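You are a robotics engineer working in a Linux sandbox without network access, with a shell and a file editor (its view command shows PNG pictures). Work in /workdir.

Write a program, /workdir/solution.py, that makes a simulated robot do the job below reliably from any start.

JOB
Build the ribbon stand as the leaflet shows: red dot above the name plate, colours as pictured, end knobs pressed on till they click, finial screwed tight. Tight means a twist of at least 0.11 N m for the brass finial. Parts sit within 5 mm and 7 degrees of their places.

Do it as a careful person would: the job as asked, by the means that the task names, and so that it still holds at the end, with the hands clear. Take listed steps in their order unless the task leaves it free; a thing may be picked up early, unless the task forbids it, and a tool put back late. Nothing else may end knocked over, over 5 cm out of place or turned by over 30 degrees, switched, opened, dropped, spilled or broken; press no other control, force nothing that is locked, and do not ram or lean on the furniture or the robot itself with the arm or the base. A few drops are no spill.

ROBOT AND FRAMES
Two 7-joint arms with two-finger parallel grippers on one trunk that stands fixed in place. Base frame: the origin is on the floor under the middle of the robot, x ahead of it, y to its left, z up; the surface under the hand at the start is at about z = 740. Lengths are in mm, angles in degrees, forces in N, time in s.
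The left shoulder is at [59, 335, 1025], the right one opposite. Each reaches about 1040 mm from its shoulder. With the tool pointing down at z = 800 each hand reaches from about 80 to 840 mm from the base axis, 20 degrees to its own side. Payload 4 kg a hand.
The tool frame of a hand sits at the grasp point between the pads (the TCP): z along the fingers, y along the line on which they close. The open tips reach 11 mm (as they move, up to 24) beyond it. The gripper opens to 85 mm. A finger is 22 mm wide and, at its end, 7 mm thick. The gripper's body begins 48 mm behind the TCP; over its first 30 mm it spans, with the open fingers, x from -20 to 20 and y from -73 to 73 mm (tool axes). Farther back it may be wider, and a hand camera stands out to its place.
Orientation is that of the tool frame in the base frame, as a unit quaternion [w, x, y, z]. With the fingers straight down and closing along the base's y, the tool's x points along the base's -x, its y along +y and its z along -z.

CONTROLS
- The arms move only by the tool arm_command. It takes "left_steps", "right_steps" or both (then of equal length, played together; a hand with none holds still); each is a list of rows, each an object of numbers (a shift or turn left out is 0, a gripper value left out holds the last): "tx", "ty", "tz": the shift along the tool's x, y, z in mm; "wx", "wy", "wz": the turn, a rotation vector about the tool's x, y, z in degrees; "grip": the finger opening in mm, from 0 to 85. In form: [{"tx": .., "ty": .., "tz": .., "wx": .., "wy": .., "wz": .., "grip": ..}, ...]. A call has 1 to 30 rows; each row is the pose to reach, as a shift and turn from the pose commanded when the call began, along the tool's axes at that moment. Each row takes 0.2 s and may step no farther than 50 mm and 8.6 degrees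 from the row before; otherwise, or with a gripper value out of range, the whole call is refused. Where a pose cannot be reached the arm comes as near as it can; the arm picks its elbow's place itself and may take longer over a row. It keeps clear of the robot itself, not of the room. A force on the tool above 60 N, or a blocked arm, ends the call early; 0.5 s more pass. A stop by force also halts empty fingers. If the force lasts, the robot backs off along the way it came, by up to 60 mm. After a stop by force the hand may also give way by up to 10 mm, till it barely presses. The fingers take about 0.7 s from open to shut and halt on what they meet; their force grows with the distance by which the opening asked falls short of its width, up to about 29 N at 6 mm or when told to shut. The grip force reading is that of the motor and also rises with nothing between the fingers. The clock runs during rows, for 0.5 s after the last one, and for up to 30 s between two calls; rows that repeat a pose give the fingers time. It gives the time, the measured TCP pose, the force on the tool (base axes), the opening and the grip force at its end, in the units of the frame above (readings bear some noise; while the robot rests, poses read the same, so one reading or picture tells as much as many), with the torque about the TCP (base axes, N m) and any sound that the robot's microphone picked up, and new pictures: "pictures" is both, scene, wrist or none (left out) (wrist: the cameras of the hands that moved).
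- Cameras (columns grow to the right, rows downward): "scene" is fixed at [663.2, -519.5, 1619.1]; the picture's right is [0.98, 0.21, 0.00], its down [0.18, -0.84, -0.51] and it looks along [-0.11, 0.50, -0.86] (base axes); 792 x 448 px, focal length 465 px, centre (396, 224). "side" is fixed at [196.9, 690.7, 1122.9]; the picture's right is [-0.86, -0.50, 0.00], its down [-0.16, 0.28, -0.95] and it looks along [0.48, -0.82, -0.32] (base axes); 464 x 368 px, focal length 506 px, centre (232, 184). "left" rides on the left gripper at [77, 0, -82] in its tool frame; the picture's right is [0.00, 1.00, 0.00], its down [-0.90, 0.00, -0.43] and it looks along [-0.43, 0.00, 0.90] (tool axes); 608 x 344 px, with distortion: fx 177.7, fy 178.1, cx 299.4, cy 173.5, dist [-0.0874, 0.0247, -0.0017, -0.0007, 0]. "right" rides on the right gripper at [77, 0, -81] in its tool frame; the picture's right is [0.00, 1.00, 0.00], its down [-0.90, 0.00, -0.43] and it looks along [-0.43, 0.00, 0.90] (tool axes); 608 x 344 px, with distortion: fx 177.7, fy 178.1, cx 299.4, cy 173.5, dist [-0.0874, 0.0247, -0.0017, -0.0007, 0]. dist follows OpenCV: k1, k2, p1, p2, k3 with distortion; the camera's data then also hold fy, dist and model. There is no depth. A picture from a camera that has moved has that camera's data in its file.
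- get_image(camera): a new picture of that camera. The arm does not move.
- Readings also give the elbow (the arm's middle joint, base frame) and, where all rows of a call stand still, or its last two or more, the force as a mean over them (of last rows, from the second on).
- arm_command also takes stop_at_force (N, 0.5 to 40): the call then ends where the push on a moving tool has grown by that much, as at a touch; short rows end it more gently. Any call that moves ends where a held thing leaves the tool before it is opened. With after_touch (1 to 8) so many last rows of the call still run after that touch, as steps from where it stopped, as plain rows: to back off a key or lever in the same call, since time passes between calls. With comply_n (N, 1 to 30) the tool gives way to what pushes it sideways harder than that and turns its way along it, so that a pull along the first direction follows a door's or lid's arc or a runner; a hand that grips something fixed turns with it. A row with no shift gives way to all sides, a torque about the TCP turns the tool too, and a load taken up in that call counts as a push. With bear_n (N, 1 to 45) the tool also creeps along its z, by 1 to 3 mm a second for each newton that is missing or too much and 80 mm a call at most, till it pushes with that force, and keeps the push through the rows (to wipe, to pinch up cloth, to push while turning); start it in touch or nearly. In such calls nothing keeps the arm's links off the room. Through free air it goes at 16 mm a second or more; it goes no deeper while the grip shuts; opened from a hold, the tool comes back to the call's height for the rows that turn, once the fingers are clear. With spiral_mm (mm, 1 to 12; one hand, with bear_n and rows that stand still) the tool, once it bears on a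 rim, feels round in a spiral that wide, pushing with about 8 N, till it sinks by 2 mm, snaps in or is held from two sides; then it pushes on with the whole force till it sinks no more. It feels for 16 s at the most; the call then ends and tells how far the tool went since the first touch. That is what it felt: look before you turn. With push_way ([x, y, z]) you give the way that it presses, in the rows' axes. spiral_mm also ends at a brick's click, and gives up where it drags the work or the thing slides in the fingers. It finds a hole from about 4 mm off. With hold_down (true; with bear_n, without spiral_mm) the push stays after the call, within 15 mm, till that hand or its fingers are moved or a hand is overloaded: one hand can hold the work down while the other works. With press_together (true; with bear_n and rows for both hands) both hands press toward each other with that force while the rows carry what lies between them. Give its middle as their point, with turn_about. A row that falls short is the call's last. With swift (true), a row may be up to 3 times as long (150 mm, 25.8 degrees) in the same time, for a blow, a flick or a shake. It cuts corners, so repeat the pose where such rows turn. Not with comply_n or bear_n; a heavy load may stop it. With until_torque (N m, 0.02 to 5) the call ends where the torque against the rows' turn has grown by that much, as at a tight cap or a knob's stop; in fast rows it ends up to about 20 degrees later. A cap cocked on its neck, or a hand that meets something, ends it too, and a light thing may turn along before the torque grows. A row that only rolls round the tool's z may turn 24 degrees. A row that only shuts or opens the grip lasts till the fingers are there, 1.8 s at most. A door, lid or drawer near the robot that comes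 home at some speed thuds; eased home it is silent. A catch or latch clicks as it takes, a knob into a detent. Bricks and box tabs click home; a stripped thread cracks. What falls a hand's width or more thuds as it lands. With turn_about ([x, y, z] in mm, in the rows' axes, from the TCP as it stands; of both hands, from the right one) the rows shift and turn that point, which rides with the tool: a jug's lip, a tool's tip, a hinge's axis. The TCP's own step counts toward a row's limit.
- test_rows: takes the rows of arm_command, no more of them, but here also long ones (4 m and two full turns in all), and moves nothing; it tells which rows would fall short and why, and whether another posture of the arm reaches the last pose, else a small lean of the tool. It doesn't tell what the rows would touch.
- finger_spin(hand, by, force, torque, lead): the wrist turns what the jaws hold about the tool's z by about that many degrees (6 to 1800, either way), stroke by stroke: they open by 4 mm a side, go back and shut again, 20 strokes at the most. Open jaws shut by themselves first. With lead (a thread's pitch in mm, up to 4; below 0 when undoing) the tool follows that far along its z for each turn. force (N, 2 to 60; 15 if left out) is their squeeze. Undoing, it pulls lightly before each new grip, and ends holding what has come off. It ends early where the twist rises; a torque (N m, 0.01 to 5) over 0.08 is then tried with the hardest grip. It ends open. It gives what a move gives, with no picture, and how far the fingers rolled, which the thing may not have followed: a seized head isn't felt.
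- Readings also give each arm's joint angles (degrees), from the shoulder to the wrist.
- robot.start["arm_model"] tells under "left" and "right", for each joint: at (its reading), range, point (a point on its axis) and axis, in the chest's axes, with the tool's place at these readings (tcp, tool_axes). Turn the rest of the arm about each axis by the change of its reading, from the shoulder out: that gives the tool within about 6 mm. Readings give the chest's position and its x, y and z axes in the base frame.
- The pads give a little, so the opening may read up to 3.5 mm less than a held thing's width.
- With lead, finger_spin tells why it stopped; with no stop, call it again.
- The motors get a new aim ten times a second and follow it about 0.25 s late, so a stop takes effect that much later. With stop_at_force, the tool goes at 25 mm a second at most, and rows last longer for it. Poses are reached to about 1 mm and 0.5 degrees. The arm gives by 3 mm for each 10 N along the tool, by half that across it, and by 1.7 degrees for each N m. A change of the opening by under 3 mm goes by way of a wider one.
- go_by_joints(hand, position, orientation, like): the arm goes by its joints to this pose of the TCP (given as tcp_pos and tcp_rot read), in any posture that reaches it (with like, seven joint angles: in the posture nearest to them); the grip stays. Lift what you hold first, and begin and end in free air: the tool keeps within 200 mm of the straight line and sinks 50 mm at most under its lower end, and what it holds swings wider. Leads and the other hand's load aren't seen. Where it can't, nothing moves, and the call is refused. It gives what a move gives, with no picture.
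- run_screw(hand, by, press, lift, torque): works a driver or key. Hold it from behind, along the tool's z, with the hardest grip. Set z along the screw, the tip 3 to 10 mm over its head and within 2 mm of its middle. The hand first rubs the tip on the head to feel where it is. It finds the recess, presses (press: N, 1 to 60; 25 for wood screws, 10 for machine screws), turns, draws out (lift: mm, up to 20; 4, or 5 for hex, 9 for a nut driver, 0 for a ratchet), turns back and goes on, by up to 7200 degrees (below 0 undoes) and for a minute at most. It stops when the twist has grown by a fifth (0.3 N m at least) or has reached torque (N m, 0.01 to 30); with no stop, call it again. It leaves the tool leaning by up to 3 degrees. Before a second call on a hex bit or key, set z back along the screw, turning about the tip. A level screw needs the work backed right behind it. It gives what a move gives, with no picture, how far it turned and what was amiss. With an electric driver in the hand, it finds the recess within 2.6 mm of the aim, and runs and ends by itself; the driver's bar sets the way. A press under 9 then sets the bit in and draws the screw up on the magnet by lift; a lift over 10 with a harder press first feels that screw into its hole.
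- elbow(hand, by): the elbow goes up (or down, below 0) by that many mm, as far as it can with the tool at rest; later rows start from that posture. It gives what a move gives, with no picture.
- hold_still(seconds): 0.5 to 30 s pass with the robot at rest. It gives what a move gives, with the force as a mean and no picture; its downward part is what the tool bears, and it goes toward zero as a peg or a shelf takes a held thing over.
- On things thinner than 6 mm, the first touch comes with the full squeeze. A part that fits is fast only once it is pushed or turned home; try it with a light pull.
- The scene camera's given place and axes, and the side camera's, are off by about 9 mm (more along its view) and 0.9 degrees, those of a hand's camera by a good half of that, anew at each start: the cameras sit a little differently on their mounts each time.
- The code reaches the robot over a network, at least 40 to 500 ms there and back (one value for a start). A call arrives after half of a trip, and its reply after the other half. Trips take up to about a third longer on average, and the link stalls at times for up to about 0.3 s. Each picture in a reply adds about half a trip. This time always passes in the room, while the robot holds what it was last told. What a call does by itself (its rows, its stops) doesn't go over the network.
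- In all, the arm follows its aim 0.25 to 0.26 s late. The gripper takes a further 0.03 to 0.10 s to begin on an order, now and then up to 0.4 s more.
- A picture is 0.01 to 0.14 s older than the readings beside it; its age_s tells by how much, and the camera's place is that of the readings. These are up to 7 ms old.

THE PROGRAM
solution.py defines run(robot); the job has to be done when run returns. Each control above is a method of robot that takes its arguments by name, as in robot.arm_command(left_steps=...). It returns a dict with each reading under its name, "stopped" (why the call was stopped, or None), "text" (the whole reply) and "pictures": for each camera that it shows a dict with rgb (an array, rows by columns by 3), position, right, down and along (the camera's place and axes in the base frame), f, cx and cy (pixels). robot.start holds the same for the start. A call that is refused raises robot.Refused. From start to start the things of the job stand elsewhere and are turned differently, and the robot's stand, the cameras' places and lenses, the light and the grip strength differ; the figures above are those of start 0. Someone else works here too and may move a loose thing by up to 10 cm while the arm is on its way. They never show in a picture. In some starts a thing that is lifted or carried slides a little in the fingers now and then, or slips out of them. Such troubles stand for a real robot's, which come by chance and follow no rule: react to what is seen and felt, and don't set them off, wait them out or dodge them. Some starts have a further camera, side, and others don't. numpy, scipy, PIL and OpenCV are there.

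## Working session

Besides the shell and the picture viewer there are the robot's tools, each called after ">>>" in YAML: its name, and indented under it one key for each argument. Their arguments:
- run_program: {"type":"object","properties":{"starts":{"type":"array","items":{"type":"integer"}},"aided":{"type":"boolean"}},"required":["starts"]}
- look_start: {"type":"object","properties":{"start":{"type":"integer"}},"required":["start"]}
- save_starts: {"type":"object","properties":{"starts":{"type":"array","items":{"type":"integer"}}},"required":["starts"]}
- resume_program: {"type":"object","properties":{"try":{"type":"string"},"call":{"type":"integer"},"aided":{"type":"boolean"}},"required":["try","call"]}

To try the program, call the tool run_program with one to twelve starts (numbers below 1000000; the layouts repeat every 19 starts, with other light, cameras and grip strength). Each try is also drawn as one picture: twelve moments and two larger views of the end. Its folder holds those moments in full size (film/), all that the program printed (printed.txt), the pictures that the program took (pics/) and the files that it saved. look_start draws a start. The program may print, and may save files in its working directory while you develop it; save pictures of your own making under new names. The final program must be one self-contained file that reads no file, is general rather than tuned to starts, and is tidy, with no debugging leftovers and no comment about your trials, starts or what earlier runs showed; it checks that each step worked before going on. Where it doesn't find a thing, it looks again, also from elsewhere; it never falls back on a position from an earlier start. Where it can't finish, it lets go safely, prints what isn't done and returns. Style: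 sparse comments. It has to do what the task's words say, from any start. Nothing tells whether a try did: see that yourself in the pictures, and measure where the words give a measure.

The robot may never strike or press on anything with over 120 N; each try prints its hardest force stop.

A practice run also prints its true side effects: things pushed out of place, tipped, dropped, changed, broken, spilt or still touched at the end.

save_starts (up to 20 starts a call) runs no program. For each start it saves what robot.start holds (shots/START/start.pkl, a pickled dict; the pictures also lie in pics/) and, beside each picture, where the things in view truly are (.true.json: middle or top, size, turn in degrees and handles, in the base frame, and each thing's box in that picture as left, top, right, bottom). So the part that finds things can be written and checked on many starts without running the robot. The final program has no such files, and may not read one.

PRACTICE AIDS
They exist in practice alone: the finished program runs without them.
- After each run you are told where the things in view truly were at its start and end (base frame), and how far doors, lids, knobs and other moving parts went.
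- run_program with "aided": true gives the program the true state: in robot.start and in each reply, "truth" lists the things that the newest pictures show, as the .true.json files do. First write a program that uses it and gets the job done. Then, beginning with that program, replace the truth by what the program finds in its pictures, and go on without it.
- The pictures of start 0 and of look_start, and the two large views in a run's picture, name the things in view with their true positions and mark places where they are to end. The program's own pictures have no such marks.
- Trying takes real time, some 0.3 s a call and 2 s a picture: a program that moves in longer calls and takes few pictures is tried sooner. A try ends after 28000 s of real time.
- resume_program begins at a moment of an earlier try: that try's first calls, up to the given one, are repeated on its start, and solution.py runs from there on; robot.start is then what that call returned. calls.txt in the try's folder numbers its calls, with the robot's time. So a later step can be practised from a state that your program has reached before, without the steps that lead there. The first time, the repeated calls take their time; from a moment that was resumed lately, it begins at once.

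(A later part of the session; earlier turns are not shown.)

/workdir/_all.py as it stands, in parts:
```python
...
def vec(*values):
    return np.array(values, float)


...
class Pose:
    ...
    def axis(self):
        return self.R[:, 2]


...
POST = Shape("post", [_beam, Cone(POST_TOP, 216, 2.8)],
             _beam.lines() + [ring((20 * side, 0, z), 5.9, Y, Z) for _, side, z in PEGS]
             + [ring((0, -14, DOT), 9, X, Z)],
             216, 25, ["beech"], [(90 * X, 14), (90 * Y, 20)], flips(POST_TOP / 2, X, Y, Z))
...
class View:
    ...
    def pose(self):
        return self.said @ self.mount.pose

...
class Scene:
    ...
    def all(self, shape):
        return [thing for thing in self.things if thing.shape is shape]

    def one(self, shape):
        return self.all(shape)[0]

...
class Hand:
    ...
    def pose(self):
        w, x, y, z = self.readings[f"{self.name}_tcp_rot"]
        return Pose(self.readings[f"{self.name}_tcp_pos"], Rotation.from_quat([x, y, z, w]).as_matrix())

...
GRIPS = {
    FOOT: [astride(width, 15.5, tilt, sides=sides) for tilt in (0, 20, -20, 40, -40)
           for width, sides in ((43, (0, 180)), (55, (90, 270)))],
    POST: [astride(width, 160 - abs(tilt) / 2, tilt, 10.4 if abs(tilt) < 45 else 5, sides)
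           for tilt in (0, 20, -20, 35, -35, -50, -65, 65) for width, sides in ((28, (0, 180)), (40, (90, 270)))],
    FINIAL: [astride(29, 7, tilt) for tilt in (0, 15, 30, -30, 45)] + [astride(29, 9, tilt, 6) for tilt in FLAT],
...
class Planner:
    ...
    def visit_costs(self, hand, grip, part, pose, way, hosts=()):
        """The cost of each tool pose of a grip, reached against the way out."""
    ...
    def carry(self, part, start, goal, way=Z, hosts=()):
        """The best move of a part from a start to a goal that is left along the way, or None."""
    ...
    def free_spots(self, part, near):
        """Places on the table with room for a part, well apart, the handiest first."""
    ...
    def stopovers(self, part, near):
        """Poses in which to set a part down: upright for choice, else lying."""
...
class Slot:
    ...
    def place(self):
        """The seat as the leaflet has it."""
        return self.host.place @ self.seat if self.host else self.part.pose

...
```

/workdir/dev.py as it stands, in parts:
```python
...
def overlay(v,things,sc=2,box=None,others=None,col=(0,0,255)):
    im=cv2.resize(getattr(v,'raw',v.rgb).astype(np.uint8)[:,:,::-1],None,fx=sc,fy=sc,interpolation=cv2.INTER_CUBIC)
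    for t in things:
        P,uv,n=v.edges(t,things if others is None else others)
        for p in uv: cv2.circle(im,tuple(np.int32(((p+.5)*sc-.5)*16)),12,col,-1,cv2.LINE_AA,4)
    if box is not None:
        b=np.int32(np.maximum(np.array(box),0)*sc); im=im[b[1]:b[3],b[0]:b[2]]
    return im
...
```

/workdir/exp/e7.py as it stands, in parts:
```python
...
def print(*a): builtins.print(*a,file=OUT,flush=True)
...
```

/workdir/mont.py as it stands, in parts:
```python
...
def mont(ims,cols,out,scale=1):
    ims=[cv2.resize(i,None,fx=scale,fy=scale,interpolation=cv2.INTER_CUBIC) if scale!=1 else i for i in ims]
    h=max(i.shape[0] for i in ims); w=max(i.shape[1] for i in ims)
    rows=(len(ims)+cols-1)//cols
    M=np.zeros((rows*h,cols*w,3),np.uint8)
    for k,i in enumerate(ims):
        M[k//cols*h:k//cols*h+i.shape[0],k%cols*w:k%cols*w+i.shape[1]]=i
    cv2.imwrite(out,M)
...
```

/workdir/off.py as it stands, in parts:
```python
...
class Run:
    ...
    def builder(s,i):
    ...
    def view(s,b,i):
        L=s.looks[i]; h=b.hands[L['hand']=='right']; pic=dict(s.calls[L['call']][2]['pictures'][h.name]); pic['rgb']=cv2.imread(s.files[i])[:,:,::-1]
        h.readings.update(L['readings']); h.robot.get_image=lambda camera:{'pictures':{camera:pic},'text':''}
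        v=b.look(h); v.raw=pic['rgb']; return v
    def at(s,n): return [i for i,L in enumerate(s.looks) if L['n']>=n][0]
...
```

>>> run_program:
  starts: [0,1,2,3,4,5,6,7,8,9,10,166]
  aided: true

```text
start 0: the program ran to its end; ended at 559 s after 195 calls; force stops 0; side effects: none; picture: runs/026_start0/film.png
truly, at the start (base frame, mm): iron foot middle [617.0, -41.0, 761.0], turned -46.0 degrees; wooden post middle [702.0, 268.0, 848.0], turned -84.0 degrees; spool arm middle [555.0, 180.0, 789.0], turned -84.0 degrees; small red ribbon spool middle [630.0, -207.0, 755.0], turned -127.0 degrees; spool arm middle [563.0, 110.0, 789.0], turned -84.0 degrees; small gold ribbon spool middle [762.0, -311.0, 755.0], turned 128.0 degrees; spool arm middle [625.0, 188.0, 789.0], turned -84.0 degrees; small blue ribbon spool middle [413.0, -325.0, 755.0], turned -138.0 degrees; spool arm middle [633.0, 118.0, 789.0], turned -84.0 degrees; small pink ribbon spool middle [650.0, -323.0, 755.0], turned -168.0 degrees; brass finial middle [570.0, -298.0, 758.0], turned -49.0 degrees; end knob middle [438.0, 162.0, 750.0], turned 93.0 degrees; end knob middle [466.0, -107.0, 750.0], turned -163.0 degrees; end knob middle [462.0, 73.0, 750.0], turned -70.0 degrees; end knob middle [403.0, -120.0, 750.0], turned -132.0 degrees; arm holder middle [594.0, 149.0, 755.0], turned -84.0 degrees
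truly, at the end (base frame, mm): iron foot middle [597.0, -42.0, 761.0], turned -90.0 degrees; wooden post middle [597.0, -42.0, 860.0], turned -89.0 degrees; spool arm middle [555.0, 180.0, 789.0], turned -84.0 degrees; small red ribbon spool middle [630.0, -207.0, 755.0], turned -127.0 degrees; spool arm middle [563.0, 110.0, 789.0], turned -84.0 degrees; small gold ribbon spool middle [762.0, -311.0, 755.0], turned 128.0 degrees; spool arm middle [625.0, 188.0, 789.0], turned -84.0 degrees; small blue ribbon spool middle [413.0, -325.0, 755.0], turned -138.0 degrees; spool arm middle [633.0, 118.0, 789.0], turned -84.0 degrees; small pink ribbon spool middle [650.0, -323.0, 755.0], turned -168.0 degrees; brass finial middle [597.0, -42.0, 975.0], turned 81.0 degrees; end knob middle [438.0, 162.0, 750.0], turned 93.0 degrees; end knob middle [466.0, -107.0, 750.0], turned -163.0 degrees; end knob middle [462.0, 73.0, 750.0], turned -70.0 degrees; end knob middle [403.0, -120.0, 750.0], turned -132.0 degrees
At the post: the post is not seen in the fingers.
At the post: the left hand did not get through (out of reach).
At the post: the post had to be put down where it was.
The ribbon stand is built.
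calls 195 clock 559 cpu 27

start 1: the program ran to its end; ended at 1065 s after 570 calls; force stops 0; side effects: none; picture: runs/026_start1/film.png
truly, at the start (base frame, mm): iron foot middle [519.0, 66.0, 761.0], turned 133.0 degrees; wooden post middle [596.0, 388.0, 848.0], turned 37.0 degrees; spool arm middle [441.0, 328.0, 789.0], turned -92.0 degrees; small red ribbon spool middle [465.0, -102.0, 755.0], turned -83.0 degrees; spool arm middle [438.0, 258.0, 789.0], turned -92.0 degrees; small gold ribbon spool middle [626.0, -360.0, 755.0], turned -28.0 degrees; spool arm middle [511.0, 325.0, 789.0], turned -92.0 degrees; small blue ribbon spool middle [426.0, -283.0, 755.0], turned 123.0 degrees; spool arm middle [508.0, 255.0, 789.0], turned -92.0 degrees; small pink ribbon spool middle [343.0, -99.0, 755.0], turned 41.0 degrees; brass finial middle [573.0, -201.0, 758.0], turned 76.0 degrees; end knob middle [393.0, 166.0, 750.0], turned 4.0 degrees; end knob middle [571.0, 257.0, 750.0], turned 49.0 degrees; end knob middle [331.0, 212.0, 750.0], turned 51.0 degrees; end knob middle [610.0, -63.0, 750.0], turned -171.0 degrees; arm holder middle [475.0, 292.0, 755.0], turned -92.0 degrees
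truly, at the end (base frame, mm): iron foot middle [519.0, 62.0, 761.0], turned 90.0 degrees; wooden post middle [631.0, 403.0, 754.0], turned -115.0 degrees; spool arm middle [441.0, 328.0, 789.0], turned -92.0 degrees; small red ribbon spool middle [465.0, -102.0, 755.0], turned -83.0 degrees; spool arm middle [438.0, 258.0, 789.0], turned -92.0 degrees; small gold ribbon spool middle [626.0, -360.0, 755.0], turned -28.0 degrees; spool arm middle [511.0, 325.0, 789.0], turned -92.0 degrees; small blue ribbon spool middle [426.0, -283.0, 755.0], turned 123.0 degrees; spool arm middle [508.0, 255.0, 789.0], turned -92.0 degrees; small pink ribbon spool middle [343.0, -99.0, 755.0], turned 41.0 degrees; brass finial middle [573.0, -201.0, 758.0], turned 76.0 degrees; end knob middle [393.0, 166.0, 750.0], turned 4.0 degrees; end knob middle [571.0, 257.0, 750.0], turned 49.0 degrees; end knob middle [331.0, 212.0, 750.0], turned 51.0 degrees; end knob middle [610.0, -63.0, 750.0], turned -171.0 degrees; arm holder middle [475.0, 292.0, 755.0], turned -92.0 degrees
At the post: the post slipped out of the fingers.
At the post: the post cannot be brought by either hand.
At the post: the post cannot be brought by either hand.
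At the post: the post slipped out of the fingers.
At the post: the post cannot be brought by either hand.
At the post: the post cannot be brought by either hand.
At the post: the post cannot be brought by either hand.
At the post: the post cannot be brought by either hand.
Not done: post, finial.
calls 570 clock 1064 cpu 108

start 2: the program ran to its end; ended at 413 s after 112 calls; force stops 0; side effects: none; picture: runs/026_start2/film.png
truly, at the start (base frame, mm): iron foot middle [603.0, -36.0, 761.0], turned 91.0 degrees; wooden post middle [575.0, 101.0, 848.0], turned -35.0 degrees; spool arm middle [418.0, 216.0, 789.0], turned -73.0 degrees; small red ribbon spool middle [402.0, -317.0, 755.0], turned -75.0 degrees; spool arm middle [439.0, 149.0, 789.0], turned -73.0 degrees; small gold ribbon spool middle [531.0, -197.0, 755.0], turned 114.0 degrees; spool arm middle [485.0, 237.0, 789.0], turned -73.0 degrees; small blue ribbon spool middle [661.0, -235.0, 755.0], turned -105.0 degrees; spool arm middle [506.0, 170.0, 789.0], turned -73.0 degrees; small pink ribbon spool middle [632.0, -322.0, 755.0], turned 78.0 degrees; brass finial middle [620.0, -161.0, 758.0], turned -152.0 degrees; end knob middle [641.0, 115.0, 750.0], turned -115.0 degrees; end knob middle [439.0, 17.0, 750.0], turned -62.0 degrees; end knob middle [359.0, -52.0, 750.0], turned -121.0 degrees; end knob middle [482.0, -39.0, 750.0], turned 106.0 degrees; arm holder middle [462.0, 193.0, 755.0], turned -73.0 degrees
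truly, at the end (base frame, mm): iron foot middle [603.0, -36.0, 761.0], turned 91.0 degrees; wooden post middle [603.0, -36.0, 860.0], turned 92.0 degrees; spool arm middle [418.0, 216.0, 789.0], turned -73.0 degrees; small red ribbon spool middle [402.0, -317.0, 755.0], turned -75.0 degrees; spool arm middle [439.0, 149.0, 789.0], turned -73.0 degrees; small gold ribbon spool middle [531.0, -197.0, 755.0], turned 114.0 degrees; spool arm middle [485.0, 237.0, 789.0], turned -73.0 degrees; small blue ribbon spool middle [661.0, -235.0, 755.0], turned -105.0 degrees; spool arm middle [506.0, 170.0, 789.0], turned -73.0 degrees; small pink ribbon spool middle [632.0, -322.0, 755.0], turned 78.0 degrees; brass finial middle [603.0, -36.0, 975.0], turned -179.0 degrees; end knob middle [641.0, 115.0, 750.0], turned -115.0 degrees; end knob middle [439.0, 17.0, 750.0], turned -62.0 degrees; end knob middle [359.0, -52.0, 750.0], turned -121.0 degrees; end knob middle [482.0, -39.0, 750.0], turned 106.0 degrees
The ribbon stand is built.
calls 112 clock 413 cpu 15

start 3: the program ran to its end; ended at 529 s after 162 calls; force stops 0; side effects: none; picture: runs/026_start3/film.png
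truly, at the start (base frame, mm): iron foot middle [525.0, 1.0, 761.0], turned 89.0 degrees; wooden post middle [327.0, 150.0, 848.0], turned 112.0 degrees; spool arm middle [421.0, 227.0, 789.0], turned -83.0 degrees; small red ribbon spool middle [300.0, -246.0, 755.0], turned -86.0 degrees; spool arm middle [430.0, 158.0, 789.0], turned -83.0 degrees; small gold ribbon spool middle [587.0, -513.0, 755.0], turned -171.0 degrees; spool arm middle [490.0, 237.0, 789.0], turned -83.0 degrees; small blue ribbon spool middle [565.0, -270.0, 755.0], turned 87.0 degrees; spool arm middle [499.0, 167.0, 789.0], turned -83.0 degrees; small pink ribbon spool middle [501.0, -431.0, 755.0], turned -156.0 degrees; brass finial middle [421.0, -383.0, 758.0], turned -133.0 degrees; end knob middle [330.0, 82.0, 750.0], turned 42.0 degrees; end knob middle [378.0, 17.0, 750.0], turned -60.0 degrees; end knob middle [371.0, -199.0, 750.0], turned 153.0 degrees; end knob middle [445.0, -211.0, 750.0], turned 130.0 degrees; arm holder middle [460.0, 197.0, 755.0], turned -83.0 degrees
truly, at the end (base frame, mm): iron foot middle [525.0, 1.0, 761.0], turned 89.0 degrees; wooden post middle [525.0, 1.0, 860.0], turned 90.0 degrees; spool arm middle [421.0, 227.0, 789.0], turned -83.0 degrees; small red ribbon spool middle [300.0, -246.0, 755.0], turned -86.0 degrees; spool arm middle [430.0, 158.0, 789.0], turned -83.0 degrees; small gold ribbon spool middle [587.0, -513.0, 755.0], turned -171.0 degrees; spool arm middle [490.0, 237.0, 789.0], turned -83.0 degrees; small blue ribbon spool middle [565.0, -270.0, 755.0], turned 87.0 degrees; spool arm middle [499.0, 167.0, 789.0], turned -83.0 degrees; small pink ribbon spool middle [501.0, -431.0, 755.0], turned -156.0 degrees;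 brass finial middle [525.0, 1.0, 975.0], turned 47.0 degrees; end knob middle [330.0, 82.0, 750.0], turned 42.0 degrees; end knob middle [378.0, 17.0, 750.0], turned -60.0 degrees; end knob middle [371.0, -199.0, 750.0], turned 153.0 degrees; end knob middle [445.0, -211.0, 750.0], turned 130.0 degrees
At the post: the post slipped out of the fingers.
At the post: the right hand did not get through (stopped in row 1 (right hand): the held thing left the tool; the commanded pose is now the measured one).
The ribbon stand is built.
calls 162 clock 529 cpu 23

start 4: the program ran to its end; ended at 677 s after 225 calls; force stops 0; side effects: none; picture: runs/026_start4/film.png
truly, at the start (base frame, mm): iron foot middle [580.0, 35.0, 761.0], turned -133.0 degrees; wooden post middle [437.0, 343.0, 848.0], turned -14.0 degrees; spool arm middle [475.0, 245.0, 789.0], turned -95.0 degrees; small red ribbon spool middle [489.0, -400.0, 755.0], turned -107.0 degrees; spool arm middle [469.0, 175.0, 789.0], turned -95.0 degrees; small gold ribbon spool middle [766.0, -283.0, 755.0], turned 85.0 degrees; spool arm middle [545.0, 239.0, 789.0], turned -95.0 degrees; small blue ribbon spool middle [539.0, -257.0, 755.0], turned -155.0 degrees; spool arm middle [539.0, 170.0, 789.0], turned -95.0 degrees; small pink ribbon spool middle [458.0, -148.0, 755.0], turned 29.0 degrees; brass finial middle [581.0, -122.0, 758.0], turned 126.0 degrees; end knob middle [626.0, 251.0, 750.0], turned -84.0 degrees; end knob middle [376.0, 79.0, 750.0], turned -94.0 degrees; end knob middle [415.0, 2.0, 750.0], turned 154.0 degrees; end knob middle [681.0, -228.0, 750.0], turned 35.0 degrees; arm holder middle [507.0, 207.0, 755.0], turned -95.0 degrees
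truly, at the end (base frame, mm): iron foot middle [579.0, 35.0, 761.0], turned -90.0 degrees; wooden post middle [579.0, 35.0, 860.0], turned -89.0 degrees; spool arm middle [475.0, 245.0, 789.0], turned -95.0 degrees; small red ribbon spool middle [489.0, -400.0, 755.0], turned -107.0 degrees; spool arm middle [469.0, 175.0, 789.0], turned -95.0 degrees; small gold ribbon spool middle [766.0, -283.0, 755.0], turned 85.0 degrees; spool arm middle [545.0, 239.0, 789.0], turned -95.0 degrees; small blue ribbon spool middle [539.0, -257.0, 755.0], turned -155.0 degrees; spool arm middle [539.0, 170.0, 789.0], turned -95.0 degrees; small pink ribbon spool middle [458.0, -148.0, 755.0], turned 29.0 degrees; brass finial middle [579.0, 35.0, 975.0], turned -172.0 degrees; end knob middle [626.0, 251.0, 750.0], turned -84.0 degrees; end knob middle [376.0, 79.0, 750.0], turned -94.0 degrees; end knob middle [415.0, 2.0, 750.0], turned 154.0 degrees; end knob middle [681.0, -228.0, 750.0], turned 35.0 degrees
At the post: the post slipped out of the fingers.
At the post: the post slipped out of the fingers.
The ribbon stand is built.
calls 225 clock 677 cpu 34

start 5: the program ran to its end; ended at 1285 s after 526 calls; force stops 0; side effects: none; picture: runs/026_start5/film.png
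truly, at the start (base frame, mm): iron foot middle [467.0, -5.0, 761.0], turned -3.0 degrees; wooden post middle [624.0, -1.0, 848.0], turned 158.0 degrees; spool arm middle [306.0, 192.0, 789.0], turned -74.0 degrees; small red ribbon spool middle [440.0, -199.0, 755.0], turned -148.0 degrees; spool arm middle [324.0, 125.0, 789.0], turned -74.0 degrees; small gold ribbon spool middle [573.0, -383.0, 755.0], turned 145.0 degrees; spool arm middle [373.0, 211.0, 789.0], turned -74.0 degrees; small blue ribbon spool middle [529.0, -116.0, 755.0], turned -85.0 degrees; spool arm middle [392.0, 144.0, 789.0], turned -74.0 degrees; small pink ribbon spool middle [363.0, -320.0, 755.0], turned -9.0 degrees; brass finial middle [334.0, -81.0, 758.0], turned -121.0 degrees; end knob middle [462.0, 156.0, 750.0], turned 127.0 degrees; end knob middle [334.0, 43.0, 750.0], turned -73.0 degrees; end knob middle [329.0, -12.0, 750.0], turned -90.0 degrees; end knob middle [404.0, -106.0, 750.0], turned -104.0 degrees; arm holder middle [349.0, 168.0, 755.0], turned -74.0 degrees
truly, at the end (base frame, mm): iron foot middle [488.0, 14.0, 761.0], turned -90.0 degrees; wooden post middle [457.0, -83.0, 765.0], turned 93.0 degrees; spool arm middle [306.0, 192.0, 789.0], turned -74.0 degrees; small red ribbon spool middle [442.0, -205.0, 755.0], turned -143.0 degrees; spool arm middle [324.0, 125.0, 789.0], turned -74.0 degrees; small gold ribbon spool middle [573.0, -383.0, 755.0], turned 145.0 degrees; spool arm middle [373.0, 211.0, 789.0], turned -74.0 degrees; small blue ribbon spool middle [530.0, -127.0, 755.0], turned -85.0 degrees; spool arm middle [392.0, 144.0, 789.0], turned -74.0 degrees; small pink ribbon spool middle [363.0, -320.0, 755.0], turned -9.0 degrees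; brass finial middle [334.0, -81.0, 758.0], turned -120.0 degrees; end knob middle [462.0, 156.0, 750.0], turned 127.0 degrees; end knob middle [334.0, 43.0, 750.0], turned -73.0 degrees; end knob middle [329.0, -12.0, 750.0], turned -90.0 degrees; end knob middle [422.0, -168.0, 750.0], turned -108.0 degrees
At the post: the post slipped out of the fingers.
At the post: no such part is to be seen.
At the post: the post was not between the fingers.
At the post: the post is not where it was.
At the post: the post is not where it was.
At the post: the post is not where it was.
At the post: the post is not where it was.
At the post: the post is not where it was.
Not done: post, finial.
calls 526 clock 1285 cpu 142

start 6: the program ran to its end; ended at 1078 s after 588 calls; force stops 0; side effects: none; picture: runs/026_start6/film.png
truly, at the start (base frame, mm): iron foot middle [467.0, 35.0, 761.0], turned 1.0 degrees; wooden post middle [539.0, 374.0, 848.0], turned 86.0 degrees; spool arm middle [381.0, 321.0, 789.0], turned -85.0 degrees; small red ribbon spool middle [448.0, -204.0, 755.0], turned 101.0 degrees; spool arm middle [387.0, 252.0, 789.0], turned -85.0 degrees; small gold ribbon spool middle [619.0, -21.0, 755.0], turned -74.0 degrees; spool arm middle [450.0, 328.0, 789.0], turned -85.0 degrees; small blue ribbon spool middle [652.0, -166.0, 755.0], turned -142.0 degrees; spool arm middle [457.0, 258.0, 789.0], turned -85.0 degrees; small pink ribbon spool middle [586.0, -342.0, 755.0], turned -142.0 degrees; brass finial middle [478.0, -120.0, 758.0], turned -97.0 degrees; end knob middle [392.0, 410.0, 750.0], turned -165.0 degrees; end knob middle [623.0, 209.0, 750.0], turned -100.0 degrees; end knob middle [459.0, 126.0, 750.0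], turned -87.0 degrees; end knob middle [528.0, -116.0, 750.0], turned -179.0 degrees; arm holder middle [419.0, 290.0, 755.0], turned -85.0 degrees
truly, at the end (base frame, mm): iron foot middle [507.0, 14.0, 761.0], turned 90.0 degrees; wooden post middle [583.0, 318.0, 754.0], turned 65.0 degrees; spool arm middle [381.0, 321.0, 789.0], turned -85.0 degrees; small red ribbon spool middle [448.0, -204.0, 755.0], turned 101.0 degrees; spool arm middle [387.0, 252.0, 789.0], turned -85.0 degrees; small gold ribbon spool middle [619.0, -21.0, 755.0], turned -74.0 degrees; spool arm middle [450.0, 328.0, 789.0], turned -85.0 degrees; small blue ribbon spool middle [652.0, -166.0, 755.0], turned -142.0 degrees; spool arm middle [457.0, 258.0, 789.0], turned -85.0 degrees; small pink ribbon spool middle [586.0, -342.0, 755.0], turned -142.0 degrees; brass finial middle [478.0, -120.0, 758.0], turned -97.0 degrees; end knob middle [392.0, 410.0, 750.0], turned -165.0 degrees; end knob middle [623.0, 209.0, 750.0], turned -100.0 degrees; end knob middle [459.0, 126.0, 750.0], turned -87.0 degrees; end knob middle [528.0, -116.0, 750.0], turned -179.0 degrees; arm holder middle [419.0, 290.0, 755.0], turned -85.0 degrees
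At the post: the post slipped out of the fingers.
At the post: the post slipped out of the fingers.
At the post: the post cannot be brought by either hand.
At the post: the post cannot be brought by either hand.
At the post: the post cannot be brought by either hand.
At the post: the post cannot be brought by either hand.
At the post: the post cannot be brought by either hand.
At the post: the post cannot be brought by either hand.
Not done: post, finial.
calls 588 clock 1078 cpu 107

start 7: the program ran to its end; ended at 566 s after 167 calls; force stops 0; side effects: none; picture: runs/026_start7/film.png
truly, at the start (base frame, mm): iron foot middle [581.0, 153.0, 761.0], turned -84.0 degrees; wooden post middle [404.0, 46.0, 848.0], turned 121.0 degrees; spool arm middle [392.0, 313.0, 789.0], turned -81.0 degrees; small red ribbon spool middle [516.0, -383.0, 755.0], turned -61.0 degrees; spool arm middle [404.0, 244.0, 789.0], turned -81.0 degrees; small gold ribbon spool middle [619.0, -367.0, 755.0], turned 45.0 degrees; spool arm middle [461.0, 325.0, 789.0], turned -81.0 degrees; small blue ribbon spool middle [469.0, -252.0, 755.0], turned -14.0 degrees; spool arm middle [473.0, 256.0, 789.0], turned -81.0 degrees; small pink ribbon spool middle [516.0, -31.0, 755.0], turned -79.0 degrees; brass finial middle [602.0, -239.0, 758.0], turned 148.0 degrees; end knob middle [497.0, 399.0, 750.0], turned 67.0 degrees; end knob middle [337.0, 100.0, 750.0], turned -116.0 degrees; end knob middle [295.0, 45.0, 750.0], turned -23.0 degrees; end knob middle [287.0, -93.0, 750.0], turned -128.0 degrees; arm holder middle [432.0, 284.0, 755.0], turned -81.0 degrees
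truly, at the end (base frame, mm): iron foot middle [581.0, 111.0, 761.0], turned -90.0 degrees; wooden post middle [581.0, 111.0, 860.0], turned -89.0 degrees; spool arm middle [392.0, 313.0, 789.0], turned -81.0 degrees; small red ribbon spool middle [516.0, -383.0, 755.0], turned -61.0 degrees; spool arm middle [404.0, 244.0, 789.0], turned -81.0 degrees; small gold ribbon spool middle [619.0, -367.0, 755.0], turned 45.0 degrees; spool arm middle [461.0, 325.0, 789.0], turned -81.0 degrees; small blue ribbon spool middle [469.0, -252.0, 755.0], turned -14.0 degrees; spool arm middle [473.0, 256.0, 789.0], turned -81.0 degrees; small pink ribbon spool middle [507.0, -38.0, 755.0], turned -82.0 degrees; brass finial middle [581.0, 111.0, 975.0], turned 151.0 degrees; end knob middle [497.0, 399.0, 750.0], turned 67.0 degrees; end knob middle [337.0, 100.0, 750.0], turned -116.0 degrees; end knob middle [295.0, 45.0, 750.0], turned -23.0 degrees; arm holder middle [432.0, 284.0, 755.0], turned -81.0 degrees
At the post: the post slipped out of the fingers.
The ribbon stand is built.
calls 167 clock 566 cpu 25

start 8: the program ran to its end; ended at 424 s after 115 calls; force stops 0; side effects: none; picture: runs/026_start8/film.png
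truly, at the start (base frame, mm): iron foot middle [432.0, -142.0, 761.0], turned 80.0 degrees; wooden post middle [357.0, 140.0, 848.0], turned 30.0 degrees; spool arm middle [455.0, 316.0, 789.0], turned -57.0 degrees; small red ribbon spool middle [561.0, -117.0, 755.0], turned 152.0 degrees; spool arm middle [493.0, 257.0, 789.0], turned -57.0 degrees; small gold ribbon spool middle [598.0, -344.0, 755.0], turned -174.0 degrees; spool arm middle [514.0, 354.0, 789.0], turned -57.0 degrees; small blue ribbon spool middle [590.0, -11.0, 755.0], turned 100.0 degrees; spool arm middle [552.0, 296.0, 789.0], turned -57.0 degrees; small pink ribbon spool middle [387.0, -340.0, 755.0], turned 147.0 degrees; brass finial middle [547.0, -258.0, 758.0], turned -102.0 degrees; end knob middle [361.0, 200.0, 750.0], turned 84.0 degrees; end knob middle [542.0, 63.0, 750.0], turned 25.0 degrees; end knob middle [491.0, 128.0, 750.0], turned -69.0 degrees; end knob middle [430.0, 8.0, 750.0], turned 95.0 degrees; arm holder middle [504.0, 306.0, 755.0], turned -57.0 degrees
truly, at the end (base frame, mm): iron foot middle [432.0, -142.0, 761.0], turned 80.0 degrees; wooden post middle [432.0, -142.0, 860.0], turned 81.0 degrees; spool arm middle [455.0, 316.0, 789.0], turned -57.0 degrees; small red ribbon spool middle [561.0, -117.0, 755.0], turned 152.0 degrees; spool arm middle [493.0, 257.0, 789.0], turned -57.0 degrees; small gold ribbon spool middle [598.0, -344.0, 755.0], turned -174.0 degrees; spool arm middle [514.0, 354.0, 789.0], turned -57.0 degrees; small blue ribbon spool middle [590.0, -11.0, 755.0], turned 100.0 degrees; spool arm middle [552.0, 296.0, 789.0], turned -57.0 degrees; small pink ribbon spool middle [387.0, -340.0, 755.0], turned 147.0 degrees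; brass finial middle [432.0, -142.0, 975.0], turned 24.0 degrees; end knob middle [361.0, 200.0, 750.0], turned 84.0 degrees; end knob middle [542.0, 63.0, 750.0], turned 25.0 degrees; end knob middle [491.0, 128.0, 750.0], turned -69.0 degrees; end knob middle [430.0, 8.0, 750.0], turned 95.0 degrees; arm holder middle [504.0, 306.0, 755.0], turned -57.0 degrees
The ribbon stand is built.
calls 115 clock 424 cpu 15

start 9: the program ran to its end; ended at 488 s after 147 calls; force stops 0; side effects: none; picture: runs/026_start9/film.png
truly, at the start (base frame, mm): iron foot middle [562.0, 80.0, 761.0], turned -103.0 degrees; wooden post middle [417.0, 177.0, 848.0], turned -131.0 degrees; spool arm middle [500.0, 324.0, 789.0], turned -99.0 degrees; small red ribbon spool middle [406.0, -84.0, 755.0], turned 161.0 degrees; spool arm middle [489.0, 255.0, 789.0], turned -99.0 degrees; small gold ribbon spool middle [611.0, -119.0, 755.0], turned 173.0 degrees; spool arm middle [569.0, 313.0, 789.0], turned -99.0 degrees; small blue ribbon spool middle [382.0, -191.0, 755.0], turned -138.0 degrees; spool arm middle [558.0, 244.0, 789.0], turned -99.0 degrees; small pink ribbon spool middle [702.0, -300.0, 755.0], turned -43.0 degrees; brass finial middle [547.0, -247.0, 758.0], turned 170.0 degrees; end knob middle [649.0, 251.0, 750.0], turned 22.0 degrees; end knob middle [380.0, -7.0, 750.0], turned 43.0 degrees; end knob middle [611.0, -50.0, 750.0], turned -49.0 degrees; end knob middle [517.0, -102.0, 750.0], turned -143.0 degrees; arm holder middle [529.0, 284.0, 755.0], turned -99.0 degrees
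truly, at the end (base frame, mm): iron foot middle [562.0, 80.0, 761.0], turned -103.0 degrees; wooden post middle [563.0, 80.0, 860.0], turned -102.0 degrees; spool arm middle [500.0, 324.0, 789.0], turned -99.0 degrees; small red ribbon spool middle [406.0, -84.0, 755.0], turned 161.0 degrees; spool arm middle [489.0, 255.0, 789.0], turned -99.0 degrees; small gold ribbon spool middle [611.0, -119.0, 755.0], turned 173.0 degrees; spool arm middle [569.0, 313.0, 789.0], turned -99.0 degrees; small blue ribbon spool middle [382.0, -191.0, 755.0], turned -138.0 degrees; spool arm middle [558.0, 244.0, 789.0], turned -99.0 degrees; small pink ribbon spool middle [702.0, -300.0, 755.0], turned -43.0 degrees; brass finial middle [563.0, 80.0, 975.0], turned 115.0 degrees; end knob middle [649.0, 251.0, 750.0], turned 22.0 degrees; end knob middle [380.0, -7.0, 750.0], turned 43.0 degrees; end knob middle [611.0, -50.0, 750.0], turned -49.0 degrees; end knob middle [517.0, -102.0, 750.0], turned -143.0 degrees; arm holder middle [529.0, 284.0, 755.0], turned -99.0 degrees
At the post: the post slipped out of the fingers.
The ribbon stand is built.
calls 147 clock 488 cpu 23

start 10: the program ran to its end; ended at 510 s after 164 calls; force stops 0; side effects: none; picture: runs/026_start10/film.png
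truly, at the start (base frame, mm): iron foot middle [546.0, 26.0, 761.0], turned 129.0 degrees; wooden post middle [399.0, 291.0, 848.0], turned -157.0 degrees; spool arm middle [501.0, 319.0, 789.0], turned -71.0 degrees; small red ribbon spool middle [464.0, -229.0, 755.0], turned 98.0 degrees; spool arm middle [524.0, 252.0, 789.0], turned -71.0 degrees; small gold ribbon spool middle [632.0, -145.0, 755.0], turned -7.0 degrees; spool arm middle [568.0, 341.0, 789.0], turned -71.0 degrees; small blue ribbon spool middle [480.0, -136.0, 755.0], turned 120.0 degrees; spool arm middle [590.0, 275.0, 789.0], turned -71.0 degrees; small pink ribbon spool middle [368.0, -333.0, 755.0], turned -31.0 degrees; brass finial middle [639.0, -236.0, 758.0], turned -10.0 degrees; end knob middle [566.0, 176.0, 750.0], turned 74.0 degrees; end knob middle [351.0, -30.0, 750.0], turned -34.0 degrees; end knob middle [391.0, 61.0, 750.0], turned -80.0 degrees; end knob middle [621.0, -335.0, 750.0], turned 72.0 degrees; arm holder middle [546.0, 297.0, 755.0], turned -71.0 degrees
truly, at the end (base frame, mm): iron foot middle [546.0, 25.0, 761.0], turned 90.0 degrees; wooden post middle [546.0, 25.0, 860.0], turned 91.0 degrees; spool arm middle [501.0, 319.0, 789.0], turned -71.0 degrees; small red ribbon spool middle [464.0, -229.0, 755.0], turned 98.0 degrees; spool arm middle [524.0, 252.0, 789.0], turned -71.0 degrees; small gold ribbon spool middle [632.0, -145.0, 755.0], turned -7.0 degrees; spool arm middle [568.0, 341.0, 789.0], turned -71.0 degrees; small blue ribbon spool middle [480.0, -136.0, 755.0], turned 120.0 degrees; spool arm middle [590.0, 275.0, 789.0], turned -71.0 degrees; small pink ribbon spool middle [368.0, -333.0, 755.0], turned -31.0 degrees; brass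 finial middle [546.0, 25.0, 975.0], turned 126.0 degrees; end knob middle [566.0, 176.0, 750.0], turned 74.0 degrees; end knob middle [351.0, -30.0, 750.0], turned -34.0 degrees; end knob middle [391.0, 61.0, 750.0], turned -80.0 degrees; end knob middle [621.0, -335.0, 750.0], turned 72.0 degrees; arm holder middle [546.0, 297.0, 755.0], turned -71.0 degrees
At the finial: the finial was not between the fingers.
The ribbon stand is built.
calls 164 clock 510 cpu 23

start 166: the program ran to its end; ended at 1027 s after 391 calls; force stops 0; side effects: none; picture: runs/026_start166/film.png
truly, at the start (base frame, mm): iron foot middle [447.0, 47.0, 761.0], turned 105.0 degrees; wooden post middle [590.0, 286.0, 848.0], turned -84.0 degrees; spool arm middle [325.0, 254.0, 789.0], turned -72.0 degrees; small red ribbon spool middle [302.0, -320.0, 755.0], turned -1.0 degrees; spool arm middle [346.0, 188.0, 789.0], turned -72.0 degrees; small gold ribbon spool middle [539.0, -438.0, 755.0], turned -174.0 degrees; spool arm middle [392.0, 276.0, 789.0], turned -72.0 degrees; small blue ribbon spool middle [428.0, -130.0, 755.0], turned -125.0 degrees; spool arm middle [413.0, 209.0, 789.0], turned -72.0 degrees; small pink ribbon spool middle [460.0, -236.0, 755.0], turned -174.0 degrees; brass finial middle [366.0, -336.0, 758.0], turned 171.0 degrees; end knob middle [256.0, 172.0, 750.0], turned 36.0 degrees; end knob middle [332.0, 124.0, 750.0], turned -20.0 degrees; end knob middle [274.0, 57.0, 750.0], turned -132.0 degrees; end knob middle [341.0, -165.0, 750.0], turned 104.0 degrees; arm holder middle [369.0, 232.0, 755.0], turned -72.0 degrees
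truly, at the end (base frame, mm): iron foot middle [447.0, 47.0, 761.0], turned 105.0 degrees; wooden post middle [478.0, 76.0, 789.0], turned -21.0 degrees; spool arm middle [325.0, 254.0, 789.0], turned -72.0 degrees; small red ribbon spool middle [302.0, -320.0, 755.0], turned -1.0 degrees; spool arm middle [346.0, 188.0, 789.0], turned -72.0 degrees; small gold ribbon spool middle [539.0, -438.0, 755.0], turned -174.0 degrees; spool arm middle [391.0, 275.0, 789.0], turned -72.0 degrees; small blue ribbon spool middle [428.0, -130.0, 755.0], turned -125.0 degrees; spool arm middle [413.0, 208.0, 789.0], turned -82.0 degrees; small pink ribbon spool middle [460.0, -236.0, 755.0], turned -174.0 degrees; brass finial middle [366.0, -336.0, 758.0], turned 171.0 degrees; end knob middle [256.0, 172.0, 750.0], turned 36.0 degrees; end knob middle [332.0, 124.0, 750.0], turned -20.0 degrees; end knob middle [274.0, 57.0, 750.0], turned -132.0 degrees; end knob middle [341.0, -165.0, 750.0], turned 104.0 degrees; arm holder middle [369.0, 232.0, 755.0], turned -72.0 degrees
At the post: the post slipped out of the fingers.
At the post: the post slipped out of the fingers.
At the post: no such part is to be seen.
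At the post: no such part is to be seen.
At the post: no such part is to be seen.
At the post: no such part is to be seen.
At the post: no such part is to be seen.
At the post: no such part is to be seen.
Not done: post, finial.
calls 391 clock 1027 cpu 137
```

```bash
cd /workdir && for s in 1 6 5 166 0; do echo == $s; grep -E "REFIND|PICK|TROUBLE|DEVDROP|confirm post" runs/026_start$s/dev.txt | cut -c1-170 | awk '{k=$3$4$5$6$7; if(c[k]++<2)print}' | head -14; done
```

```text
== 1
  44   79.6 PICK foot left grip 0 [518.6  65.7 740. ]
  61  121.3 PICK post left grip 0 [595.5 388.  740. ]
  65  128.9 confirm post True agree 0.81/178 moved 0.5 0.6 ERR [-0.1  0.2  0. ] yaw 37.0/37.7 tilt 0/0.0
  70  137.3 DEVDROP post
  70  140.0 TROUBLE the post slipped out of the fingers
  94  190.9 REFIND post True [732.2 434.  754. ] [ 0.8  0.6 -0. ] ERR [0.2 0.  0. ] yaw 127.0/127.1 tilt 90/90.1
  94  190.9 PICK post left grip PINCH w40 out [0. 0. 1.] tool [ 0.2  0.2 -1. ] [646.  368.9 754.1]
  97  197.2 confirm post True agree 0.92/115 moved 0.7 0.4 ERR [0.1 0.1 0.2] yaw 127.0/127.1 tilt 90/89.6
 111  223.0 confirm post True agree 0.92/132 moved 1.1 0.4 ERR [0.1 0.5 0.4] yaw -115.0/-114.8 tilt 90/89.7
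 111  223.0 PICK post left grip PINCH w40 out [0. 0. 1.] tool [-0.  0. -1.] [727.1 357.1 753.7]
 115  233.2 confirm post True agree 0.99/112 moved 1.4 0.6 ERR [0.1 0.4 0.6] yaw -115.0/-114.8 tilt 90/90.3
 126  251.9 confirm post True agree 0.97/122 moved 0.9 0.1 ERR [-0.3  0.4  0.5] yaw -115.0/-115.0 tilt 90/90.1
 128  254.6 confirm post True agree 0.99/112 moved 0.3 0.0 ERR [-0.2  0.5  0.7] yaw -115.0/-115.0 tilt 90/90.2
 139  273.1 confirm post True agree 0.98/123 moved 1.1 0.2 ERR [0.4 0.1 0.6] yaw -115.0/-114.8 tilt 90/90.1
== 6
  45   79.1 PICK foot left grip 0 [467.   35.8 740. ]
  63  126.8 PICK post left grip 0 [538.5 373.8 740. ]
  67  132.9 confirm post True agree 0.90/182 moved 1.0 0.5 ERR [-0.9  0.7  0. ] yaw 86.0/86.3 tilt 0/0.0
  72  141.3 DEVDROP post
  72  144.6 TROUBLE the post slipped out of the fingers
  97  198.2 REFIND post True [545.4 435.9 760.8] [0.1 1.  0. ] ERR [-0.6 -0.1  0.8] yaw -78.0/85.6 tilt 90/89.8
  97  198.2 PICK post left grip 12 [537.2 328.2 760.5]
 101  204.7 confirm post True agree 0.96/156 moved 0.7 0.3 ERR [-0.6  0.5  0.3] yaw -78.0/-94.4 tilt 90/90.1
 107  216.3 DEVDROP post
 107  221.1 TROUBLE the post slipped out of the fingers
 130  274.1 REFIND post True [604.2 688.8 755.5] [-0.4  0.9 -0. ] ERR [-0.8 -1.2  1.5] yaw 23.0/23.1 tilt 90/90.2
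 130  274.1 PICK post left grip PINCH w40 out [ 0.2 -0.5  0.8] tool [-0.2  0.5 -0.8] [646.6 589.5 755.9]
 134  281.6 confirm post True agree 0.96/201 moved 1.4 0.3 ERR [-0.5 -0.2  1.1] yaw 23.0/23.2 tilt 90/90.0
 146  302.6 confirm post True agree 0.97/173 moved 0.8 0.1 ERR [-0.3 -0.3  0.7] yaw 65.0/64.9 tilt 90/89.9
== 5
  43   81.6 PICK foot left grip 0 [467.2  -3.6 740. ]
  61  127.8 PICK post right grip 0 [623.5  -0.5 740. ]
  68  142.4 confirm post True agree 0.89/166 moved 0.4 0.5 ERR [-0.3  0.2  0. ] yaw 158.0/158.0 tilt 0/0.0
  73  151.2 DEVDROP post
  73  154.6 TROUBLE the post slipped out of the fingers
 100  214.8 REFIND post False [572.9  -3.6 928.6] [0. 0. 1.] ERR [117.9  70.4 159.6] yaw 90.0/-167.9 tilt 93/1.5
 107  237.2 REFIND knob True [ 422.  -167.9  750.5] [0. 0. 1.] ERR [-0.   0.1  0.5] yaw -108.0/0.0 tilt 0/0.0
 136  318.0 REFIND post False [572.9  -3.6 928.6] [0. 0. 1.] ERR [117.9  70.4 159.6] yaw 90.0/-167.9 tilt 93/1.5
 136  318.0 TROUBLE no such part is to be seen
 189  457.7 REFIND post True [454.4 -73.4 769.8] [-1.  -0.2 -0.1] ERR [-0.6  0.6  0.8] yaw 90.0/-79.2 tilt 93/93.1
 189  457.7 PICK post left grip 9 [560.4 -53.1 775.6]
 197  477.9 confirm post True agree 0.45/99 moved 5.4 0.2 ERR [4.8 1.1 0.8] yaw 90.0/-79.2 tilt 93/92.9
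 198  477.9 confirm post True agree 0.48/99 moved 1.9 0.1 ERR [6.6 1.3 0.8] yaw 90.0/-79.2 tilt 93/92.7
 203  487.5 TROUBLE the post was not between the fingers
== 166
  43   85.2 PICK post left grip 0 [590.  286.1 740. ]
  48  108.6 confirm post True agree 0.90/169 moved 0.3 0.5 ERR [-0.1 -0.2  0. ] yaw -84.0/-83.9 tilt 0/0.0
  53  117.8 DEVDROP post
  53  122.3 TROUBLE the post slipped out of the fingers
  76  178.3 REFIND post True [415.3  92.3 766.5] [-0.8 -0.5 -0. ] ERR [0.3 0.3 0.5] yaw -58.0/-58.2 tilt 90/90.1
  76  178.3 PICK post right grip 11 [507.1 149.2 766.6]
  84  196.8 confirm post True agree 0.96/100 moved 1.4 0.2 ERR [-0.7 -0.1  1. ] yaw -58.0/-58.2 tilt 90/90.3
  89  206.3 DEVDROP post
  89  209.8 TROUBLE the post slipped out of the fingers
 107  248.2 REFIND foot False [446.5  47.  761. ] [0. 0. 1.] ERR [-0.5 -0.  -0. ] yaw 105.0/105.1 tilt 0/0.0
 117  279.7 REFIND post False [467.9  79.6 915.6] [-0.6 -0.8  0. ] ERR [-10.1   3.6 126.6] yaw -21.0/-35.6 tilt 75/89.8
 138  332.6 REFIND foot False [446.5  47.  761. ] [0. 0. 1.] ERR [-0.5 -0.  -0. ] yaw 105.0/105.1 tilt 0/0.0
 138  332.6 REFIND post False [467.9  79.6 915.6] [-0.6 -0.8  0. ] ERR [-10.1   3.6 126.6] yaw -21.0/-35.6 tilt 75/89.8
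 138  332.6 TROUBLE no such part is to be seen
== 0
  45   82.5 PICK foot right grip 3 [616.9 -40.9 740. ]
  62  125.0 PICK post left grip 0 [702.2 267.5 740. ]
  69  137.8 confirm post True agree 0.90/173 moved 0.6 0.1 ERR [ 0.8 -0.8  0. ] yaw -84.0/-83.9 tilt 0/0.0
  75  150.7 DEVDROP post
  82  161.9 TROUBLE the post is not seen in the fingers
  86  170.0 DEVDROP post
  86  172.4 TROUBLE the left hand did not get through (out of reach)
 104  203.0 TROUBLE the post had to be put down where it was
 128  255.2 REFIND post True [471.  290.6 848. ] [ 0. -0.  1.] ERR [-0.  -0.4  0. ] yaw 0.0/-0.2 tilt 0/0.0
 128  255.2 PICK post left grip 0 [471.  290.6 740. ]
 132  262.0 confirm post True agree 0.93/172 moved 0.5 0.0 ERR [-0.3  0.   0. ] yaw 0.0/-0.2 tilt 0/0.0
 151  298.6 PICK finial right grip 0 [ 569.4 -299.4  740. ]
```

```bash
cd /workdir && cat > t.py <<'E'
from off import *
ims=[]
for run,n in (('026_start1',126),('026_start6',146)):
    R=Run(run); i=R.at(n); b=R.builder(i); S=b.scene; P=b.planner; post=S.one(POST)
    print(run,post.middle,post.pose.axis,'y',post.pose.R[:,1],'goal y',b.post.place.R[:,1],b.post.place.p)
    st=P.stopovers(post,vec(450,0,100)); print(len(st),[tuple(map(int,s[:2])) for s in P.free_spots(post,vec(450,0,100))])
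    for k,g in enumerate(GRIPS[POST]):
        c=[P.visit_costs(h,g,post,post.pose,Z) for h in b.hands]
        if np.min(c)<np.inf: print(' pick',k,c,'put',[P.visit_costs(h,g,post,b.post.place,Z) for h in b.hands])
    ims.append(overlay(R.view(b,i),[post],1,None,S.things))
    for p in st:
        if abs(p.axis[2])<.9 and P.carry(post,p,b.post.place): print('  good lying',post.at(p).middle,p.axis,p.R[:,1])
for run,n in (('026_start5',100),('026_start5',197),('026_start166',100),('026_start166',110)):
    R=Run(run); i=R.at(n); b=R.builder(i); ims.append(overlay(R.view(b,i),b.scene.all(POST),1,None,b.scene.things))
mont(ims,2,'v/a.png')
E
python3 t.py
```

```text
026_start1 [630. 402. 754.] [-0.91  0.42  0.  ] y [ 0. -0.  1.] goal y [-1.   -0.01  0.  ] [518.55  61.22 752.  ]
34 [(350, 42), (390, 2), (310, 82), (390, 82), (310, 2), (310, -218)]
  good lying [350.  42. 754.] [-0.77 -0.64  0.  ] [0. 0. 1.]
  good lying [310.  82. 754.] [0. 1. 0.] [-0. -0.  1.]
  good lying [350.  42. 760.] [-0.42  0.91  0.  ] [-0.91 -0.42  0.  ]
  good lying [350.  42. 760.] [0.64 0.77 0.  ] [-0.77  0.64  0.  ]
  good lying [350.  42. 760.] [0.64 0.77 0.  ] [ 0.77 -0.64  0.  ]
  good lying [350.  42. 760.] [ 0.64 -0.77  0.  ] [0.77 0.64 0.  ]
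  good lying [350.  42. 760.] [ 0.64 -0.77  0.  ] [-0.77 -0.64  0.  ]
026_start6 [562. 418. 754.] [-0.91  0.42  0.  ] y [-0.  0. -1.] goal y [-1.  0.  0.] [505.6   14.23 752.  ]
30 [(361, -1), (361, 58), (361, -101), (361, 118), (641, 98), (541, 158)]
  good lying [362.  -2. 754.] [0. 1. 0.] [-0. -0.  1.]
  good lying [362.  58. 754.] [0. 1. 0.] [-0. -0.  1.]
  good lying [ 362. -102.  754.] [0. 1. 0.] [-0. -0.  1.]
```

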